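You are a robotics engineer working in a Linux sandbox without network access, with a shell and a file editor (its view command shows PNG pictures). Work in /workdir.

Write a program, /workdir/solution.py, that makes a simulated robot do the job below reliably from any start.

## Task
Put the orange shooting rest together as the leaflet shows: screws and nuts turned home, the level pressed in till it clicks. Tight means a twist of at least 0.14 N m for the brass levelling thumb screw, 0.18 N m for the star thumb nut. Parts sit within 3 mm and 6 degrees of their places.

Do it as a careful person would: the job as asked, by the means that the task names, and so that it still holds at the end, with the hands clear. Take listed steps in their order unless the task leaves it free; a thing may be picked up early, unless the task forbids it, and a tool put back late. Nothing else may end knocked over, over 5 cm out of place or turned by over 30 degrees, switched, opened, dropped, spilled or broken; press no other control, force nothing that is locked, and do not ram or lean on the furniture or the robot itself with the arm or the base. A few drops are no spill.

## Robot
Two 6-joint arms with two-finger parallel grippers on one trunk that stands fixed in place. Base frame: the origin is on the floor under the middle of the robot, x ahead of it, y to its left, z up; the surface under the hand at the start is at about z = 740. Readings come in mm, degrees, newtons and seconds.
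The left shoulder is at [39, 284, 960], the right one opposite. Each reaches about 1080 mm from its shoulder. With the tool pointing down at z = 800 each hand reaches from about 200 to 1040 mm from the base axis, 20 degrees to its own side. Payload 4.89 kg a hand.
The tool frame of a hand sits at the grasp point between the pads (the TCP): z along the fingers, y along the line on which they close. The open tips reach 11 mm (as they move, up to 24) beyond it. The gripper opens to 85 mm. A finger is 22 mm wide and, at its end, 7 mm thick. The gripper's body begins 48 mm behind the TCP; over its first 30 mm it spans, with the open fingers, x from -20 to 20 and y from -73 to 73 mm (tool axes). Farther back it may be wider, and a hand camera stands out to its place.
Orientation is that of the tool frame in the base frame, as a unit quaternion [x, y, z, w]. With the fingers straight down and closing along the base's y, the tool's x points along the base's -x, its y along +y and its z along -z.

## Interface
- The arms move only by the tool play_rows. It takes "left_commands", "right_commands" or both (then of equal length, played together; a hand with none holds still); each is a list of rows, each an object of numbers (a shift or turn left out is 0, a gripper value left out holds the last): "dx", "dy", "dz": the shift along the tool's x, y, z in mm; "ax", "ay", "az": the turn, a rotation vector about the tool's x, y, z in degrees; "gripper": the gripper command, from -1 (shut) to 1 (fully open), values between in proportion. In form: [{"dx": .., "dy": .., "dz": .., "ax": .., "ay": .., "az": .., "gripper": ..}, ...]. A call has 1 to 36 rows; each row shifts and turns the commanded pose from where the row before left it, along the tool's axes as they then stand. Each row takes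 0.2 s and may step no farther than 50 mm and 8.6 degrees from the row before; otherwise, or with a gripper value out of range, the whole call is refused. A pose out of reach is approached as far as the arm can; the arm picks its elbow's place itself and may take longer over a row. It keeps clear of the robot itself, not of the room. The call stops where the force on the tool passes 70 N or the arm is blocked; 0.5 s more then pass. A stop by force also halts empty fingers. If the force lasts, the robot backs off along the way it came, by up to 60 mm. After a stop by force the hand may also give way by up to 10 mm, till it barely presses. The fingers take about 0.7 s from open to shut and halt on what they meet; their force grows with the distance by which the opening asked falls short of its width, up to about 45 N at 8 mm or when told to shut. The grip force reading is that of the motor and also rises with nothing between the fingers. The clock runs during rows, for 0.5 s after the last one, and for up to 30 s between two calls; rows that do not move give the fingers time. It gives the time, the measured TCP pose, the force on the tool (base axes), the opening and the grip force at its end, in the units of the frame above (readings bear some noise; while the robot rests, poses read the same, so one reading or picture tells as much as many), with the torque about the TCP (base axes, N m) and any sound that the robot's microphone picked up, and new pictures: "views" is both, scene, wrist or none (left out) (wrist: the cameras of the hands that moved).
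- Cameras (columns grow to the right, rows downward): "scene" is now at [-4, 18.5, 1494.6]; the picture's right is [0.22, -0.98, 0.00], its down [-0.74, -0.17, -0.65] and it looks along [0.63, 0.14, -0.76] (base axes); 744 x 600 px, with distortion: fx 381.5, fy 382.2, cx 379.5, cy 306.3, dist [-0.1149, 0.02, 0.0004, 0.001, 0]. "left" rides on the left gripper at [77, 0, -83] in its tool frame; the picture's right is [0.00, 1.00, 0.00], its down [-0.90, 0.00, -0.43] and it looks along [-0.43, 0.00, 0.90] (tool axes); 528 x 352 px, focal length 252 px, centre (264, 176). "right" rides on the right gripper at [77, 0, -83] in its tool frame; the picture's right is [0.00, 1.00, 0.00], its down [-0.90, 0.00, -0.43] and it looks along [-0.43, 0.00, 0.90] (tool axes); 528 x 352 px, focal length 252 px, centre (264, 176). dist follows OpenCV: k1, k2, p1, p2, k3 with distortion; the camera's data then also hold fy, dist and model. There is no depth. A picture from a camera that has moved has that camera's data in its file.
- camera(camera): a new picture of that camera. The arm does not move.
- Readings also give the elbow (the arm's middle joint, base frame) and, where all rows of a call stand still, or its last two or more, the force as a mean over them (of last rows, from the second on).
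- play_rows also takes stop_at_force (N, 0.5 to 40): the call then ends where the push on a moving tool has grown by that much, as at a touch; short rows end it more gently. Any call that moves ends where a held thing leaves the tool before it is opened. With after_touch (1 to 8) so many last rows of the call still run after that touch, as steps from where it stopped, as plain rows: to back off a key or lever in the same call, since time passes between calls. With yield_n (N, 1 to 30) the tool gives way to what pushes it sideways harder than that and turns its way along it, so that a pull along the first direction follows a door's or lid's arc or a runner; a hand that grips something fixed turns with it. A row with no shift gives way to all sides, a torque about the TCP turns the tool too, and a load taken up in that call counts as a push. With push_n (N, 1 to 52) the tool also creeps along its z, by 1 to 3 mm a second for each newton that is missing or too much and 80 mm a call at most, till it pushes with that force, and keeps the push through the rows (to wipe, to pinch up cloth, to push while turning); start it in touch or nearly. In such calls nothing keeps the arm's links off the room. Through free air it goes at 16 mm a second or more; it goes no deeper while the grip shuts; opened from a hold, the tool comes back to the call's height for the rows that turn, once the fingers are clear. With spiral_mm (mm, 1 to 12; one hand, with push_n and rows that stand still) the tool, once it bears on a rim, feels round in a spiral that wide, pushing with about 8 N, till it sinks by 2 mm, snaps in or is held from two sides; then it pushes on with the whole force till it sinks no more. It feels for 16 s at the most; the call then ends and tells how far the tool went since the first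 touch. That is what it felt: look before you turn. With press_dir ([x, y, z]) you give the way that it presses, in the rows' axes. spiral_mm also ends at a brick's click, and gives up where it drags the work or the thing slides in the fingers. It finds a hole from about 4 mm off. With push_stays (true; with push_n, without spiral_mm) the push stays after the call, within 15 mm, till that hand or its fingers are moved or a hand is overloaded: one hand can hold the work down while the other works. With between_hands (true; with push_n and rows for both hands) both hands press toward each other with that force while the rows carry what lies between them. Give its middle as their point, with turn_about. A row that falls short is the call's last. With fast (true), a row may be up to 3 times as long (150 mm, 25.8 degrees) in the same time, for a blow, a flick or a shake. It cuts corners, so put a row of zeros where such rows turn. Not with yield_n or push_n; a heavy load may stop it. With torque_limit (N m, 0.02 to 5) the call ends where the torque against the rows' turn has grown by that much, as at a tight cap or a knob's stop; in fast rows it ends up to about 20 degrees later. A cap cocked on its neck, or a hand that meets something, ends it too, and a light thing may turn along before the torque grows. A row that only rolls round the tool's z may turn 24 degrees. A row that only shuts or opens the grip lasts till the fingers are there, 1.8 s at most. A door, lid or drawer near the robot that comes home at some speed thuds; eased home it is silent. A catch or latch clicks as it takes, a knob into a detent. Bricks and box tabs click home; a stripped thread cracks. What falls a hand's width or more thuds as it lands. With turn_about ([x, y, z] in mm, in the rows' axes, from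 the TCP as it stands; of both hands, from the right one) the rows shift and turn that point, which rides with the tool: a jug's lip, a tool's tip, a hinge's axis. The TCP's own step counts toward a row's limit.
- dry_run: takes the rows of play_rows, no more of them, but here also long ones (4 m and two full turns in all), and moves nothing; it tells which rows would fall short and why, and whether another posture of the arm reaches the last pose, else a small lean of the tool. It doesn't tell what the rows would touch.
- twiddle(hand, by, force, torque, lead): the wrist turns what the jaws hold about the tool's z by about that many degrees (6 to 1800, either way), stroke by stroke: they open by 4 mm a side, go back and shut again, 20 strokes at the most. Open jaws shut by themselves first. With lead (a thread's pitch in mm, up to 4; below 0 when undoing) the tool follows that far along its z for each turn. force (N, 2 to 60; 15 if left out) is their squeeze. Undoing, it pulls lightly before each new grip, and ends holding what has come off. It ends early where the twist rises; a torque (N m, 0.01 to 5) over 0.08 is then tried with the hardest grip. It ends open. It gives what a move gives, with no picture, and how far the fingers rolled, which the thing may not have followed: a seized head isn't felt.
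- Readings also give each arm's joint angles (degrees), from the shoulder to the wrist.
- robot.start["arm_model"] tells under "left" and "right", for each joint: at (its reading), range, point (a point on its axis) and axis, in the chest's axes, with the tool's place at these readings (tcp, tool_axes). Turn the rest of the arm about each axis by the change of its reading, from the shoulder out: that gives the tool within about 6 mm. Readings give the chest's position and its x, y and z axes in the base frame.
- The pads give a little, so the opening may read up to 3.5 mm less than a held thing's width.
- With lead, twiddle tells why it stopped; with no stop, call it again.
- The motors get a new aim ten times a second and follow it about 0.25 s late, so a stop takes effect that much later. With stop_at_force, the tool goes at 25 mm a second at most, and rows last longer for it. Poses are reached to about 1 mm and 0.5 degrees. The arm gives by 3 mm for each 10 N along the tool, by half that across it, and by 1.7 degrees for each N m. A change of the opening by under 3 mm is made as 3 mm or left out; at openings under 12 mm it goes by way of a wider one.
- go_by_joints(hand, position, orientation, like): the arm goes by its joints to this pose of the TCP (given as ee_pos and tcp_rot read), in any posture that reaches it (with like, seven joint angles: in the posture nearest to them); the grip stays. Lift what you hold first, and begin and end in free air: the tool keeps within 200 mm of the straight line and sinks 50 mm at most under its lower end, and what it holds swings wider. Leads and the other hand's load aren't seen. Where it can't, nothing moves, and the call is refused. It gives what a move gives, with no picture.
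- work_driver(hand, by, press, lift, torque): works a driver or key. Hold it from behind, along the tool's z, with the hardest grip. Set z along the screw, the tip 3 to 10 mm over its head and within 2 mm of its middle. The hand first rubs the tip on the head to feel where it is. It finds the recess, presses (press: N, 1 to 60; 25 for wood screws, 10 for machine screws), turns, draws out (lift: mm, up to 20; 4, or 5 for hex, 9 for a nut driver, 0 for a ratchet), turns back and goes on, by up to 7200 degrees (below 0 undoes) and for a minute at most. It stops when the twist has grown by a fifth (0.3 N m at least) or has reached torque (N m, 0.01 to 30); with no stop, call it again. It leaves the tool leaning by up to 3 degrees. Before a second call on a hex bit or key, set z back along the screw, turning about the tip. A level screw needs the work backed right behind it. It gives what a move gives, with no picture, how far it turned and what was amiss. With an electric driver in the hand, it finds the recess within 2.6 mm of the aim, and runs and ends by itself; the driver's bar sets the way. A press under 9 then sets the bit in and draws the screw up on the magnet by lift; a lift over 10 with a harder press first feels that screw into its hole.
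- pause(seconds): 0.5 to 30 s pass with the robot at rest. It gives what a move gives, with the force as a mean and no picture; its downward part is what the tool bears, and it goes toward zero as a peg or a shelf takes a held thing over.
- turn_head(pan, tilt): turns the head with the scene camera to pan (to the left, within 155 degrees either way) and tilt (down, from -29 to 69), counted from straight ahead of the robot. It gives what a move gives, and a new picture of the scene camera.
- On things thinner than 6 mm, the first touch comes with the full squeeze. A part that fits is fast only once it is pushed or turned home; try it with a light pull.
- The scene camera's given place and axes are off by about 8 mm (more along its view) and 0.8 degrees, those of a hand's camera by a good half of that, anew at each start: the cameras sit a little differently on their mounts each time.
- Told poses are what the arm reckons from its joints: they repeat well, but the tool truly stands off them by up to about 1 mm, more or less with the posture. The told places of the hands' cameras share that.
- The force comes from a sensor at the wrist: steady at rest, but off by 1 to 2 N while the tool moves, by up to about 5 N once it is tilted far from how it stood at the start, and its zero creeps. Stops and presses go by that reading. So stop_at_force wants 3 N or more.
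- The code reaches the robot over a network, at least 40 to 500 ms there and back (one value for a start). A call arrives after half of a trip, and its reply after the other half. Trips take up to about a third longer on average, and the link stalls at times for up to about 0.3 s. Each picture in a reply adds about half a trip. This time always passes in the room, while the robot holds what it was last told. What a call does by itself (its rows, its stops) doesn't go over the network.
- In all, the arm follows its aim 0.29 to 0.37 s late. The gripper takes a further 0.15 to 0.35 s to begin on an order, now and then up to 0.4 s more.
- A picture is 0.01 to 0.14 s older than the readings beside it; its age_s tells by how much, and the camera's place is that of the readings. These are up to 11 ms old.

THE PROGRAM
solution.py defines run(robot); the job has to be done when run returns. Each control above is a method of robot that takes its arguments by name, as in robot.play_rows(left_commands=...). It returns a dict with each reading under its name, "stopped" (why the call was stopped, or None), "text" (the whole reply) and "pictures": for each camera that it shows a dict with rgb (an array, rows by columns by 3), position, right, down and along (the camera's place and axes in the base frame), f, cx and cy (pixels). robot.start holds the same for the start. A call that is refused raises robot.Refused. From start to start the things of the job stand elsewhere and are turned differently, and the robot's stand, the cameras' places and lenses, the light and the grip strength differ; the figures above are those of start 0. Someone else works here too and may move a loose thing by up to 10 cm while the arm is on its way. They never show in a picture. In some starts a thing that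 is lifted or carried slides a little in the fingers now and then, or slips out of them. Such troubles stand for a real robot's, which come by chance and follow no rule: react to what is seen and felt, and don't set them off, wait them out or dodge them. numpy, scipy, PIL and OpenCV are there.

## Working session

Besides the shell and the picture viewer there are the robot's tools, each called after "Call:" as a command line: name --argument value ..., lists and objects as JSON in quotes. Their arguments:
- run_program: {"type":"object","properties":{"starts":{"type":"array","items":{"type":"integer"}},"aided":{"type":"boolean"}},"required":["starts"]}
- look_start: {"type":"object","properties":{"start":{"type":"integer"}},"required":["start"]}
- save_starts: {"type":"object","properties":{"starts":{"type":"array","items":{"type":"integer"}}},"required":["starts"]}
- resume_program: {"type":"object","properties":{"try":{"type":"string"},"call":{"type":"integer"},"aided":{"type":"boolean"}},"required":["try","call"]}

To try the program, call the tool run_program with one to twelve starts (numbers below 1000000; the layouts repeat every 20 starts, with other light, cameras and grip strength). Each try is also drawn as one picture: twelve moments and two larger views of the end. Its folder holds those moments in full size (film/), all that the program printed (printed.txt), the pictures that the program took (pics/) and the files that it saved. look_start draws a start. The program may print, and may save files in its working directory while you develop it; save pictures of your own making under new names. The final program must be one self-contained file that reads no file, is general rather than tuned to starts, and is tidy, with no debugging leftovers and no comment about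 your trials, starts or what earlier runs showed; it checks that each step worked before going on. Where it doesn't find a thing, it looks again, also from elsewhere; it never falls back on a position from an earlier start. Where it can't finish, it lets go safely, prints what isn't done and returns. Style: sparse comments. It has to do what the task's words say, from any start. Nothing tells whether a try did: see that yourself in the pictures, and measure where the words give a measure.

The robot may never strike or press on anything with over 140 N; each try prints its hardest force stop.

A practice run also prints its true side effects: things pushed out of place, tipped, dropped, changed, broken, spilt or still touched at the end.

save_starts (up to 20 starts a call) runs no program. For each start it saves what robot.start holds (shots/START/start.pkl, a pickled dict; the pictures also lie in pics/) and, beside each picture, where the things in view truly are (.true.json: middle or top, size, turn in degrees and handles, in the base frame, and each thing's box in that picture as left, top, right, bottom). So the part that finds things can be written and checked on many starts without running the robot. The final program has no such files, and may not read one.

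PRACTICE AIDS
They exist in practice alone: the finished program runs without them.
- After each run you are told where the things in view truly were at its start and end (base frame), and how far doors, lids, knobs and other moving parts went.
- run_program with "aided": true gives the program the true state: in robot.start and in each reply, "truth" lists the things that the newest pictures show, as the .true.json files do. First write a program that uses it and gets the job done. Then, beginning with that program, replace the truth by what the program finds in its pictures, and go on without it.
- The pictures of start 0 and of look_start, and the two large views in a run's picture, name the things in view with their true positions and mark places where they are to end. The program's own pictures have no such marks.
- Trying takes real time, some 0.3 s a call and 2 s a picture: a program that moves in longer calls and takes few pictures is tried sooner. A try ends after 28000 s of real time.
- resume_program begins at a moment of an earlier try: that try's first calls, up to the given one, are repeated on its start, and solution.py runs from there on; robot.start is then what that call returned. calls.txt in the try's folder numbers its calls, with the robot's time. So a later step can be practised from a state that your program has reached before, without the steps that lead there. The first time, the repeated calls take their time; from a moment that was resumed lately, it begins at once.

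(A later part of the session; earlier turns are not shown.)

```bash
cd /workdir && ls -la . src dev && wc -l src/* && cat src/a_geom.py src/b_models.py
```

```text
.:
total 68
drwxr-xr-x  8 agent agent  4096 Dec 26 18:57 .
drwxr-xr-x 22 root  root   4096 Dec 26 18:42 ..
drwxr-xr-x  2 agent agent  4096 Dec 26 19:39 dev
drwxr-xr-x  2 agent agent  4096 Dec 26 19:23 pics
drwxr-xr-x 20 agent agent  4096 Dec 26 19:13 runs
drwxr-xr-x 22 agent agent  4096 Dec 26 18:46 shots
-rw-r--r--  1 agent agent 33407 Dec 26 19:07 solution.py
drwxr-xr-x  2 agent agent  4096 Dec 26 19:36 src
drwxr-xr-x  3 agent agent  4096 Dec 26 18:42 start0

dev:
total 5180
drwxr-xr-x 2 agent agent    4096 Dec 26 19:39 .
drwxr-xr-x 8 agent agent    4096 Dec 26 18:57 ..
-rw-r--r-- 1 agent agent    2230 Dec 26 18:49 base.py
-rw-r--r-- 1 agent agent    9130 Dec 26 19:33 cal.pkl
-rw-r--r-- 1 agent agent    2066 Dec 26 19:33 data.py
-rw-r--r-- 1 agent agent     602 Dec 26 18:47 e1.py
-rw-r--r-- 1 agent agent     913 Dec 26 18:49 e2.py
-rw-r--r-- 1 agent agent    1191 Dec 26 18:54 e3.py
-rw-r--r-- 1 agent agent    1138 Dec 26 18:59 e4.py
-rw-r--r-- 1 agent agent    1596 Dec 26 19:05 e5.py
-rw-r--r-- 1 agent agent    2707 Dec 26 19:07 e6.py
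-rw-r--r-- 1 agent agent   35482 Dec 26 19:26 fits.pkl
-rw-r--r-- 1 agent agent    1692 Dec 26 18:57 m1.py
-rw-r--r-- 1 agent agent    1416 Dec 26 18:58 m2.pkl
-rw-r--r-- 1 agent agent    2008 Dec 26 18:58 m2.py
-rw-r--r-- 1 agent agent    3227 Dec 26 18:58 m3.py
-rw-r--r-- 1 agent agent     196 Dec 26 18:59 m4.pkl
-rw-r--r-- 1 agent agent    1798 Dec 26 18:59 m4.py
-rw-r--r-- 1 agent agent     196 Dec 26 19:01 m5.pkl
-rw-r--r-- 1 agent agent    3296 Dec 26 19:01 m5.py
-rw-r--r-- 1 agent agent    2698 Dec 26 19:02 m6.py
-rw-r--r-- 1 agent agent    4477 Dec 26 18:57 measure.py
-rw-r--r-- 1 agent agent    1035 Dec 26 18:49 mont.py
-rw-r--r-- 1 agent agent    2317 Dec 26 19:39 p1.py
-rw-r--r-- 1 agent agent     380 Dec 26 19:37 p2.py
-rw-r--r-- 1 agent agent     655 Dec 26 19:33 t1.py
-rw-r--r-- 1 agent agent     343 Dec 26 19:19 t2.py
-rw-r--r-- 1 agent agent    1669 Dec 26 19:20 t3.py
-rw-r--r-- 1 agent agent    1228 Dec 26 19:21 t4.py
-rw-r--r-- 1 agent agent    1262 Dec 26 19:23 t5.py
-rw-r--r-- 1 agent agent     676 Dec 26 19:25 t6.py
-rw-r--r-- 1 agent agent     836 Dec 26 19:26 t7.py
-rw-r--r-- 1 agent agent    1411 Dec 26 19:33 t8.py
-rw-r--r-- 1 agent agent     679 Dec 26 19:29 t9.py
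-rw-r--r-- 1 agent agent 5116221 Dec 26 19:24 tones.pkl

src:
total 80
drwxr-xr-x 2 agent agent  4096 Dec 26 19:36 .
drwxr-xr-x 8 agent agent  4096 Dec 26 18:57 ..
-rw-r--r-- 1 agent agent 10080 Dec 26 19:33 a_geom.py
-rw-r--r-- 1 agent agent 13663 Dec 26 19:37 b_models.py
-rw-r--r-- 1 agent agent 21262 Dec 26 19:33 c_vision.py
-rw-r--r-- 1 agent agent 11471 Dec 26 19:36 d_arm.py
-rw-r--r-- 1 agent agent  6714 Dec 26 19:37 e_plan.py
  258 src/a_geom.py
  245 src/b_models.py
  377 src/c_vision.py
  218 src/d_arm.py
  126 src/e_plan.py
 1224 total
"""Puts the shooting rest together, step by step as its leaflet shows.

Lengths are in mm, angles in degrees, poses are 4 x 4 matrices in the robot's base frame.
Parts are found by fitting solid models of them to pictures from the hand cameras.
"""
import functools
import itertools
import re

import cv2
import numpy as np
from numpy.lib.stride_tricks import sliding_window_view
from scipy import ndimage
from scipy.spatial.transform import Rotation

X, Y, Z = np.eye(3)


# ---------------------------------------------------------------- geometry

def norm(v):
    return np.linalg.norm(v, axis=-1)


def unit(v):
    v = np.asarray(v, float)
    return v / np.maximum(norm(v), 1e-9)[..., None]


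def shift(x=0.0, y=0.0, z=0.0):
    T = np.eye(4)
    T[:3, 3] = x, y, z
    return T


def turn(axis, degrees=1.0):
    T = np.eye(4)
    T[:3, :3] = cv2.Rodrigues(np.radians(degrees) * np.asarray(axis, float))[0]
    return T


def inv(T):
    out = np.eye(4)
    out[:3, :3] = T[:3, :3].T
    out[:3, 3] = -T[:3, 3] @ T[:3, :3]
    return out


def apply(T, points):
    return np.asarray(points, float) @ T[:3, :3].T + T[:3, 3]


def placed(T, point):
    out = T.copy()
    out[:3, 3] = point
    return out


def rotvec(T):
    return Rotation.from_matrix(T[:3, :3]).as_rotvec(degrees=True)


def angle(a, b):
    return np.degrees(np.arccos(np.clip(np.sum(unit(a) * unit(b), axis=-1), -1, 1)))


def swing(a, b):
    """The least rotation that takes direction a to direction b."""
    axis = np.cross(a, b)
    if norm(axis) < 1e-6:
        axis = np.cross(a, X if abs(unit(a)[0]) < 0.9 else Y)
    return turn(unit(axis), angle(a, b))


def circle(radius, x=0.0, y=0.0, sides=None):
    sides = sides or (16 if radius < 5.3 else 28)
    a = 2 * np.pi * np.arange(sides) / sides
    radius *= 2 / (1 + np.cos(np.pi / sides))
    return np.c_[x + radius * np.cos(a), y + radius * np.sin(a)]


def rectangle(x0, x1, y0, y1):
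    return np.array([(x0, y0), (x1, y0), (x1, y1), (x0, y1)], float)


def level(outline, z):
    return np.c_[outline, np.full(len(outline), float(z))]


def spaced(a, b, step):
    n = int(norm(b - a) / step + 0.63) or 1
    return a + (b - a) * ((np.arange(n) + 0.5) / n)[:, None]


class Solid:
    """A convex piece between two outlines with matching corners."""

    def __init__(self, low, high, tone):
        self.low, self.high, self.tone = np.asarray(low, float), np.asarray(high, float), tone
        self.corners = np.vstack([self.low, self.high])
        self.centre = self.corners.mean(0)
        self.radius = norm(self.corners - self.centre).max()
        self.least, self.most = self.corners.min(0), self.corners.max(0)
        next_low, next_high = np.roll(self.low, -1, 0), np.roll(self.high, -1, 0)
        sides = np.cross(next_high - self.low, self.high - next_low)
        caps = [np.cross(self.low, next_low).sum(0), np.cross(self.high, next_high).sum(0)]
        middles = np.vstack([(self.low + next_high) / 2, self.low.mean(0), self.high.mean(0)])
        normals = unit(np.vstack([sides, *caps]))
        self.normals = normals * np.sign(np.sum(normals * (middles - self.centre), 1))[:, None]
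        self.offsets = np.sum(self.normals * middles, 1)

    def moved(self, T):
        return Solid(apply(T, self.low), apply(T, self.high), self.tone)

    def edges(self):
        n = len(self.low)
        for i in range(n):
            j = (i + 1) % n
            yield self.low[i], self.low[j], self.normals[i], self.normals[n]
            yield self.high[i], self.high[j], self.normals[i], self.normals[n + 1]
            yield self.low[j], self.high[j], self.normals[i], self.normals[j]

    def skin(self, step):
        """Rows of point, normal and area, spread over the surface."""
        n, rows = len(self.low), []
        for i in range(n):
            j = (i + 1) % n
            a = spaced(self.low[i], self.low[j], step)
            b = self.high[i] + (self.high[j] - self.high[i]) * ((np.arange(len(a)) + 0.5) / len(a))[:, None]
            points = np.vstack([spaced(p, q, step) for p, q in zip(a, b)])
            area = norm(np.cross(self.high[j] - self.low[i], self.high[i] - self.low[j])) / 2
            rows.append(np.c_[points, np.tile([*self.normals[i], area / len(points)], (len(points), 1))])
        for outline, normal in ((self.low, self.normals[n]), (self.high, self.normals[n + 1])):
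            u = unit(outline[1] - outline[0])
            v = np.cross(normal, u)
            us, vs = (outline - outline[0]) @ u, (outline - outline[0]) @ v
            grid = spaced(us.min() * u, us.max() * u, step)[:, None] + spaced(vs.min() * v, vs.max() * v, step)
            points = outline[0] + grid.reshape(-1, 3)
            area = np.ptp(us) * np.ptp(vs) / len(points)
            points = points[(points @ self.normals.T - self.offsets).max(1) < 0.01]
            rows.append(np.c_[points, np.tile([*normal, area], (len(points), 1))])
        return np.vstack(rows)


def prism(outline, z0, z1, tone):
    return Solid(level(outline, z0), level(outline, z1), tone)


def box(x0, x1, y0, y1, z0, z1, tone):
    return prism(rectangle(x0, x1, y0, y1), z0, z1, tone)


def rod(radius, z0, z1, tone, x=0.0, y=0.0):
    return prism(circle(radius, x, y), z0, z1, tone)


def slab(outline, y0, y1, tone):
    """An outline in the x-z plane, drawn out along y."""
    return prism(np.asarray(outline, float), -y1, -y0, tone).moved(turn(X, 90))


class Mark:
    """The rim of a hole, or a patch of colour, on a face that looks up (or down)."""

    def __init__(self, outline, z, tone=None, up=1):
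        self.points, self.normal, self.tone = level(outline, z), Z * up, tone

    def covers(self, points):
        sides = np.cross(np.roll(self.points, -1, 0) - self.points, Z)
        inside = (points @ sides.T - np.sum(sides * self.points, 1)).max(1) < 0
        return inside & (abs(points[:, 2] - self.points[0, 2]) < 0.05)


class Shape:
    """A union of solids, with samples of its edges and of its surface."""

    def __init__(self, solids, marks=(), step=2.5):
        self.solids, self.marks, self.step = solids, marks, step
        self.normals = np.vstack([s.normals for s in solids]).astype(np.float32)
        self.offsets = np.concatenate([s.offsets for s in solids]).astype(np.float32)
        self.firsts = np.cumsum([0] + [len(s.offsets) for s in solids[:-1]])
        self.corners = np.vstack([s.corners for s in solids])
        self.centre = np.average([s.centre for s in solids], 0, [np.prod(s.most - s.least) for s in solids])
        self.radius = norm(self.corners - self.centre).max()

    def distance(self, points):
        """Signed distance to the surface; it reads short beside corners."""
        beyond = self.normals @ points.T.astype(np.float32) - self.offsets[:, None]
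        return np.min([part.max(0) for part in np.split(beyond, self.firsts[1:])], axis=0)

    def hides(self, points, eye):
        room = self.offsets[:, None] - 0.2 - self.normals @ points.T.astype(np.float32)
        rate = self.normals @ (eye - points).T.astype(np.float32)
        rate[abs(rate) < 1e-6] = 1e-6
        at = room / rate
        enter = np.maximum.reduceat(np.where(rate < 0, at, 0), self.firsts)
        leave = np.minimum.reduceat(np.where(rate > 0, at, 1), self.firsts)
        return (leave > np.maximum(enter, 0)).any(0)

    def edges(self):
        """Rows of point, tangent, the normals of both faces, length and sharpness."""
        lines = [edge for s in self.solids for edge in s.edges()]
        count = len(lines)
        for m in self.marks:
            lines += [(a, b, m.normal, m.normal) for a, b in zip(m.points, np.roll(m.points, -1, 0))]
        rows = []
        for i, (a, b, n1, n2) in enumerate(lines):
            points = spaced(a, b, self.step)
            rest = [*unit(b - a), *n1, *n2, norm(b - a) / len(points), i >= count or n1 @ n2 < 0.82]
            rows.append(np.c_[points, np.tile(rest, (len(points), 1))])
        rows = np.vstack(rows)
        p, n1, n2 = rows[:, :3], rows[:, 6:9], rows[:, 9:12]
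        past1, past2, outside = (self.distance(p + 0.3 * d) < 0 for d in (n1 - n2, n2 - n1, n1 + n2))
        crease = outside & (past1 ^ past2) & (self.distance(p) > -0.1)
        free = ~outside & ~past1 & ~past2
        return rows[crease | free | (norm(n1 - n2) < 1e-6) & ~outside]

    def skin(self):
        """Rows of point, normal and area, and the tone at each."""
        rows = [s.skin(self.step * 1.3) for s in self.solids]
        tones = np.concatenate([np.full(len(r), s.tone, object) for r, s in zip(rows, self.solids)])
        rows = np.vstack(rows)
        for m in self.marks:
            tones[m.covers(rows[:, :3])] = m.tone
        keep = self.distance(rows[:, :3] + 0.3 * rows[:, 3:6]) > 0
        return rows[keep], tones[keep]

    def edges_from(self, eye):
        rows = self.edges
        ray = eye - rows[:, :3]
        front1, front2 = np.sum(ray * rows[:, 6:9], 1) > 0, np.sum(ray * rows[:, 9:12], 1) > 0
        rows = rows[(front1 ^ front2) | front1 & (rows[:, 13] > 0)]
        return rows[~self.hides(rows[:, :3], eye)]


def moved(solids, T):
    return [s.moved(T) for s in solids]


def clearance(points, solids, within):
    """Distance of each point from the solids, counted up to `within`."""
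    flat = points.reshape(-1, 3).T
    out = np.full(flat.shape[1], float(within))
    least, most = flat.min(1) - within, flat.max(1) + within
    for s in solids:
        if (s.least < most).all() and (s.most > least).all():
            near = np.nonzero(flat[2] < s.most[2] + within)[0]
            for k in (0, 1):
                near = near[abs(flat[k, near] - (s.least[k] + s.most[k]) / 2) < (s.most[k] - s.least[k]) / 2 + within]
            out[near] = np.minimum(out[near], (s.normals @ flat[:, near] - s.offsets[:, None]).max(0))
    return out.reshape(points.shape[:-1])


def carried(poses, points):
    """The points at each of the poses."""
    return points @ poses[:, :3, :3].transpose(0, 2, 1) + poses[:, None, :3, 3]


# ---------------------------------------------------------------- the hand

CAMERA = shift(77, 0, -83) @ turn(Y, -25.5) @ turn(Z, 90)
DOWN = turn(Y, 180)
OPEN = 85.0


def tip_reach(gap):
    """How far the finger tips reach beyond the TCP."""
    return np.sqrt(57.5 ** 2 - (gap / 2 - 5.7) ** 2) - 33


def link(a, b, half):
    along = unit(np.subtract(b, a)) * half
    across = np.array([-along[1], along[0]])
    return [a - 0.7 * along - across, b + 0.7 * along - across, b + 0.7 * along + across, a - 0.7 * along + across]


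@functools.cache
def hand_model(gap):
    """The solids of the fingers and of the rest of the hand, in the tool frame."""
    tip, y = tip_reach(gap), gap / 2
    pivot = np.array([y + 7.5, tip - 44.5])
    knuckle = pivot + (18, -6.5)
    crank = np.arctan2(pivot[1] + 77.5, pivot[0] - 13.2) - 0.99
    elbow = np.array([30.6 + 31.7 * np.cos(crank), -83.5 + 31.7 * np.sin(crank)])

    def pair(outline, half):
        return [slab([(k * a, b) for a, b in outline], -half, half, 'black').moved(turn(Z, 90)) for k in (1, -1)]

    fingers = pair(rectangle(y, y + 7.5, tip - 37.5, tip), 11)
    fingers += pair([(y + 7, tip - 3), (y + 12, tip - 3), (y + 14, tip - 20), (y + 14, tip - 40), (y + 7, tip - 40)], 8)
    body = pair(link(np.array([13.2, -77.5]), pivot, 6), 19.5) + pair(link(pivot, knuckle, 6), 13.5)
    body += pair(link(knuckle, elbow, 6), 13.5) + pair(link(np.array([30.6, -83.5]), elbow, 6), 9)
    body += [Solid(level(rectangle(-16, 16, -42, 42), -80), level(rectangle(-16, 16, -20, 20), -48), 'black'),
             box(-16, 16, -42, 42, -98, -80, 'black'), box(-55, -20, -17, 17, -122, -83, 'black'),
             box(-16, 16, -16, 16, -28, 0, 'black').moved(CAMERA), rod(39, -190, -96, 'black')]
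    return fingers, body


@functools.cache
def hand_points(gap):
    """Surface samples of the hand, and the room that each one needs."""
    fingers, body = hand_model(gap)
    fine = np.vstack([Shape(fingers, step=5).skin[0][:, :3], Shape(fingers, step=4).edges[:, :3],
                      fingers[0].corners, fingers[1].corners])
    coarse = np.vstack([s.skin(14)[::1 if len(s.low) < 9 else 2, :3] for s in body] + [s.corners for s in body])
    return np.vstack([fine, coarse]), np.r_[np.zeros(len(fine)), np.full(len(coarse), 4.0)]


# ---------------------------------------------------------------- the bench, in the frame of the tripod base

TABLE = -12.0
FEET = [(125 * np.cos(a), 125 * np.sin(a)) for a in np.radians([60, -60, 180])]
FOOT_TOP, LEVEL_X, LEVEL_TOP, HUB_TOP, POST_TOP = 26.0, -75.0, 43.0, 56.0, 72.0
RACK_HOLES, RACK_TOP = [(-145, 265), (-145, 327.5), (-145, 390)], 34.0
# Where a part stands in its holder, and in which of its rests it can be laid down.
STANDS = {'ring': [(-45, 215, 10)], 'wheel': [(-35, 345, 8)], 'pin': [(85, 345, 5.5)], 'column': [(75, 220, 3.5)],
          'washer': [(-80, -385, 12), (-135, -385, 12)], 'screw': [(x, y, 4) for x, y in RACK_HOLES]}
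LAYS = {'screw': [1], 'level': [0, 1], 'wheel': [0], 'column': [0, 1], 'cradle': [0], 'jaw': [0, 1], 'nut': [0, 1],
        'bag': [0, 1], 'pin': [1]}

TRIPOD = Shape(
    [rod(29.8, 3, HUB_TOP, 'orange'), rod(16.7, HUB_TOP, POST_TOP, 'steel'), rod(11.4, 28, LEVEL_TOP, 'orange', LEVEL_X)]
    + [rod(15.8, 0, FOOT_TOP, 'orange', x, y) for x, y in FEET]
    + [slab([(20, 3), (117, 3), (117, 20.5), (20, 41.5)], -11.5, 11.5, 'orange').moved(turn(Z, a)) for a in (60, -60, 180)],
    [Mark(rectangle(-9.2, 9.2, -9.2, 9.2), POST_TOP), Mark(circle(5.3, LEVEL_X), LEVEL_TOP)]
    + [Mark(circle(4.3, x, y), FOOT_TOP) for x, y in FEET], step=3.5)
HOLDERS = Shape(
    [box(-159.8, -130.2, 245.2, 409.8, 0, RACK_TOP, 'wood'), box(-133.8, -116.2, 151.2, 168.8, 0, 12, 'wood'),
     box(57.2, 92.8, 202.2, 237.8, 0, 54, 'wood'), box(73.2, 96.8, 333.2, 356.8, 0, 23.5, 'wood')]
    + [box(-2.3, 45.3, y - 6, y + 6, 0, 35, 'wood') for y in (-260, -380)]
    + [rod(2.6, 0, 11, 'wood', -135, y) for y in (-70, 70)],
    [Mark(circle(4.4, x, y), RACK_TOP) for x, y in RACK_HOLES]
    + [Mark(circle(5.4, -125, 160), 12), Mark(rectangle(65.3, 84.7, 210.3, 229.7), 54)], step=3.5)
POSTS = ([rod(21, 0, 10, 'wood', -45, 215), rod(16, 10, 15, 'wood', -45, 215),
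          rod(21, 0, 8, 'wood', -35, 345), rod(16, 8, 14, 'wood', -35, 345)]
         + [rod(r, 0, top, 'wood', x, -385) for x in (-80, -135) for r, top in ((5.8, 12), (3, 17))])
BOARD = box(-178, 128, -428, 428, TABLE, -0.5, 'wood')
MAT = box(-177, 127, -427, 427, -1, 0, 'board')
TOP = box(-440, 370, -490, 1400, TABLE - 60, TABLE, 'wood')
SURROUNDINGS = [slab([(140, TABLE), (340, TABLE), (290, 260), (273, 260), (140, 0)], -217, 217, None),
                box(-180, 130, 438, 1400, TABLE, 2, None), box(-110, 130, 505, 1400, TABLE, 110, None),
                box(15, 55, 452, 505, TABLE, 135, None), box(70, 125, 480, 505, TABLE, 100, None),
                slab([(135, TABLE), (340, TABLE), (290, 260), (268, 260), (135, 0)], 580, 1400, None),
                box(385, 500, -2000, 2000, -750, 1500, None)]


# ---------------------------------------------------------------- the parts

def spins(count):
    return [turn(Z, 360 * k / count) for k in range(count)]


class Grip:
    """The tool's pose in a part's frame when the pads close on `width` at `point`.

    They close along `across`; the fingers lean by `lean` from the part's -z, reach `depth` past the point
    and stand `aside` from it.
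    """

    def __init__(self, point, across, width, depth, lean, aside, flip, cost):
        self.width, self.lean, self.cost, self.point = width, lean, cost, np.array(point, float)
        self.opening = min(round(width) + 13, 85)
        self.pose = (shift(*point) @ turn(Z, across - 90) @ DOWN @ turn(Y, lean)
                     @ shift(aside, 0, depth - tip_reach(width)) @ turn(Z, flip))


def grips(point, across, width, depth, leans=range(-165, 181, 15), cost=0.0, asides=(0,)):
    return [Grip(point, across, width, depth, lean, aside, flip, cost + abs(aside) / 4)
            for lean in leans for aside in asides for flip in (0, 180) if lean or not aside]


def end_grips(height, width, depth, cost):
    """Grips that close along the part's axis."""
    found = grips((0, 0, 0), 90, width, depth, [0], cost)
    for grip in found:
        grip.pose, grip.point, grip.lean = shift(z=height) @ turn(X, 90) @ grip.pose, height * Z, 90
    return found


class Kind:
    """A sort of part: its shape, its symmetry, how it can lie and how it can be held."""

    def __init__(self, name, solids, marks, symmetry, rests, holds, wobble=0):
        self.name, self.symmetry, self.holds = name, np.array(symmetry), holds
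        self.shape = Shape(solids, marks, step=2.0 if Shape(solids).radius < 40 else 3.0)
        self.rough = Shape(solids, marks, step=max(3.0, self.shape.radius / 9))
        self.rests, self.wobble = rests, wobble

    def grips(self):
        """The holds in which the open hand can come in without touching the part."""
        def clear(grip):
            points, needs = hand_points(grip.opening)
            way = np.array([grip.pose @ shift(z=-back) for back in (0, 8, 20, 35)])
            return (clearance(carried(way, points), self.shape.solids, 8) - needs / 2).min() > 0.3
        return [grip for grip in self.holds if clear(grip)]

    def points(self):
        return np.vstack([self.rough.edges[:, :3], self.rough.skin[0][:, :3]])

    def misfit(self, pose, place):
        """How far, in mm and degrees, a pose is from a place."""
        if len(self.symmetry) < 24:
            turned = min(norm(rotvec(inv(place) @ pose @ s)) for s in self.symmetry)
        else:
            turned = angle(pose[:3, 2], place[:3, 2])
        return norm(apply(pose, self.shape.centre) - apply(place, self.shape.centre)), turned


def make_kinds():
    upright, flipped, side = np.eye(4), turn(Y, 180), turn(Y, 90)
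    half = range(0, 181, 15)
    star = np.array([(r * np.cos(a), r * np.sin(a)) for k in range(5) for d, r in ((-7, 13.8), (0, 14.4), (7, 13.8))
                     for a in [np.radians(72 * k + d)]])
    spoke = moved([rod(4, 22, 38, 'steel'), rod(6.7, 38, 53.8, 'black')], shift(z=7) @ turn(Y, 90))
    ear = [(21.2, 34.5), (44.2, 34.5), (44.2, 50), (41, 54.5), (32, 54.5), (27, 51)]
    kinds = [
        Kind('screw', [rod(3.8, 0.5, 30, 'steel'), rod(7.6, 30, 35.7, 'brass'), rod(14.8, 35.7, 46.5, 'brass')], [],
             spins(24), [upright, turn(Y, 72), side, flipped], grips((0, 0, 41), 90, 30, 6, half, asides=(0, 5))
             + end_grips(23.5, 46.5, 5, 2) + end_grips(41, 11, -8.5, 3)),
        Kind('level', [rod(5, 0, 8, 'black'), rod(10.9, 8, 19.2, 'black')], [Mark(circle(9.1), 19.2, 'green')],
             spins(24), [upright, side, turn(Y, 55), flipped], grips((0, 0, 13.5), 90, 22, 4, half, asides=(0, -6, 6))
             + grips((0, 0, 11), 90, 22, 2.5, half[6:], 1, (0, -6, 6)) + end_grips(9.6, 19.4, 4, 2)),
        Kind('ring', [rod(26.7, 0, 4, 'brass')], [Mark(circle(17.8), 4), Mark(circle(17.8), 0, up=-1)],
             spins(24), [upright], grips((0, 0, 2), 90, 54, 3.5, half[:4]) + grips((0, 0, 2), 90, 54, 1, half[:1], 1), 20),
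        Kind('wheel', [rod(25.8, 0, 14, 'steel')] + [s for a in (-90, 30, 150) for s in moved(spoke, turn(Z, a))],
             [Mark(circle(17.8), 14), Mark(circle(17.8), 0, up=-1)], spins(1), [upright],
             [g for a in (0, 120, 240) for g in grips(apply(turn(Z, a), (0, -5, 7)), a, 52, 4.5, range(-30, 31, 15))], 20),
        Kind('column', [box(-8.7, 8.7, -8.7, 8.7, 0, 93.7, 'steel'), rod(21.8, 50.5, 56.2, 'black')], [],
             spins(4), [upright, turn(Y, 77), turn(Y, 77) @ turn(Z, 45), turn(Y, 109), flipped],
             grips((0, 0, 80), 90, 17.6, 9, half) + grips((0, 0, 18), 90, 17.6, 7, half, 1)
             + grips((0, 0, 53), 90, 44, 6, half, 2)),
        Kind('cradle', [rod(17.7, 0, 30.3, 'black'), box(-28.4, 28.4, -85.6, 85.6, 30.3, 38, 'black'),
                        box(26.3, 28.4, -85.6, 85.6, 38, 41.6, 'black'), box(-28.4, -26.3, -85.6, 85.6, 38, 41.6, 'black'),
                        box(20, 75.4, -7.8, 7.8, 30.3, 34, 'black'), rod(7.7, 30.3, 55.8, 'black', 75.4)]
             + [rod(2.7, 38, 58, 'steel', 0, y) for y in (-68, 68)], [Mark(circle(4.3, 75.4), 55.8)],
             spins(1), [upright, flipped, turn(Y, -90)],
             [g for y, cost in ((23, 0), (-23, 0), (40, 1), (-40, 1)) for g in grips((0, y, 36), 0, 57, 8, cost=cost)], 30),
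        Kind('jaw', [box(-17, 21.5, -24.8, 24.8, 0, 3.4, 'steel'), box(18.2, 21.5, -24.8, 24.8, 3.4, 27.8, 'steel')],
             [Mark(circle(3.2), 3.4, 'hole'), Mark(circle(3.2), 0, 'hole', -1)],
             spins(1), [upright, side, turn(X, 90), turn(X, -90), turn(Y, -147)],
             grips((19.85, 0, 22), 0, 3.4, 5, range(-60, 61, 15)) + grips((19.85, 0, 18), 90, 50, 8, cost=1)
             + grips((-8, 0, 1.7), 90, 50, 3, cost=2), 32),
        Kind('washer', [rod(9.8, 0, 3, 'white')], [Mark(circle(3.5), 3), Mark(circle(3.5), 0, up=-1)],
             spins(24), [upright], grips((0, 0, 1.5), 90, 20, 3.5, half[:4]) + grips((0, 0, 1.5), 90, 20, 0.5, half[:1], 1), 20),
        Kind('nut', [rod(7.1, 0, 21, 'black'), prism(star, 21, 33, 'black')], [],
             spins(5), [upright, turn(Y, -90), turn(Y, -72), flipped],
             grips((1.2, 0, 27), 0, 26.5, 2.5, half[:1]) + grips((0, 0, 27), 90, 27.5, 3, cost=1)
             + grips((0, 0, 9), 90, 14.4, 3, cost=2) + end_grips(16.5, 33, 4, 2)),
        Kind('bag', [box(-44.2, 44.2, -24.4, 24.4, 0, 34.5, 'leather')]
             + [slab([(k * x, z) for x, z in ear], -24.4, 24.4, 'leather') for k in (1, -1)], [],
             spins(2), [upright, turn(X, 90), side, flipped],
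             grips((0, 0, 22), 90, 50, 7), 12),
        Kind('pin', [rod(3.9, 0, 62, 'steel'), rod(5.9, 18, 20.5, 'steel'), rod(8.8, 62, 80.2, 'red'),
                     Solid(level(circle(8.8), 80.2), level(circle(6), 83.3), 'red')], [],
             spins(24), [upright, turn(Y, 85), flipped], grips((0, 0, 72), 90, 18, 7, half)),
    ]
    return {k.name: k for k in kinds}


KINDS = make_kinds()


class Part:
    def __init__(self, name):
        self.kind, self.name = KINDS[name], name
        self.pose, self.solids, self.seat = None, [], None

    def put(self, pose):
        if pose is not None and len(self.kind.symmetry) == 24:
            across = np.cross(Z, pose[:3, 2]) if abs(pose[2, 2]) < 0.99 else Y
            pose = pose @ turn(Z, np.degrees(np.arctan2(-across @ pose[:3, 0], across @ pose[:3, 1])))
        self.pose = pose
        self.solids = [] if pose is None else moved(self.kind.shape.solids, pose)

    @property
    def centre(self):
        return apply(self.pose, self.kind.shape.centre)


class World:
    """Where the bench and the parts are believed to be."""

    def __init__(self):
        names = 'screw screw screw level ring wheel column cradle jaw jaw washer washer nut nut bag pin'
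        self.parts = [Part(name) for name in names.split()]
        self.bench, self.fixed = None, []

    def set_bench(self, pose):
        self.bench = pose
        self.fixed = moved([TOP, BOARD, MAT] + TRIPOD.solids + HOLDERS.solids + POSTS + SURROUNDINGS, pose)

    def solids(self, without=()):
        return self.fixed + [s for p in self.parts if p not in without for s in p.solids]

    def floor(self, points):
        """The height of the board or table under each point."""
        local = apply(inv(self.bench), points)
        on_board = (local[..., :2] > BOARD.least[:2]).all(-1) & (local[..., :2] < BOARD.most[:2]).all(-1)
        return self.bench[2, 3] + np.where(on_board, 0, TABLE)
```

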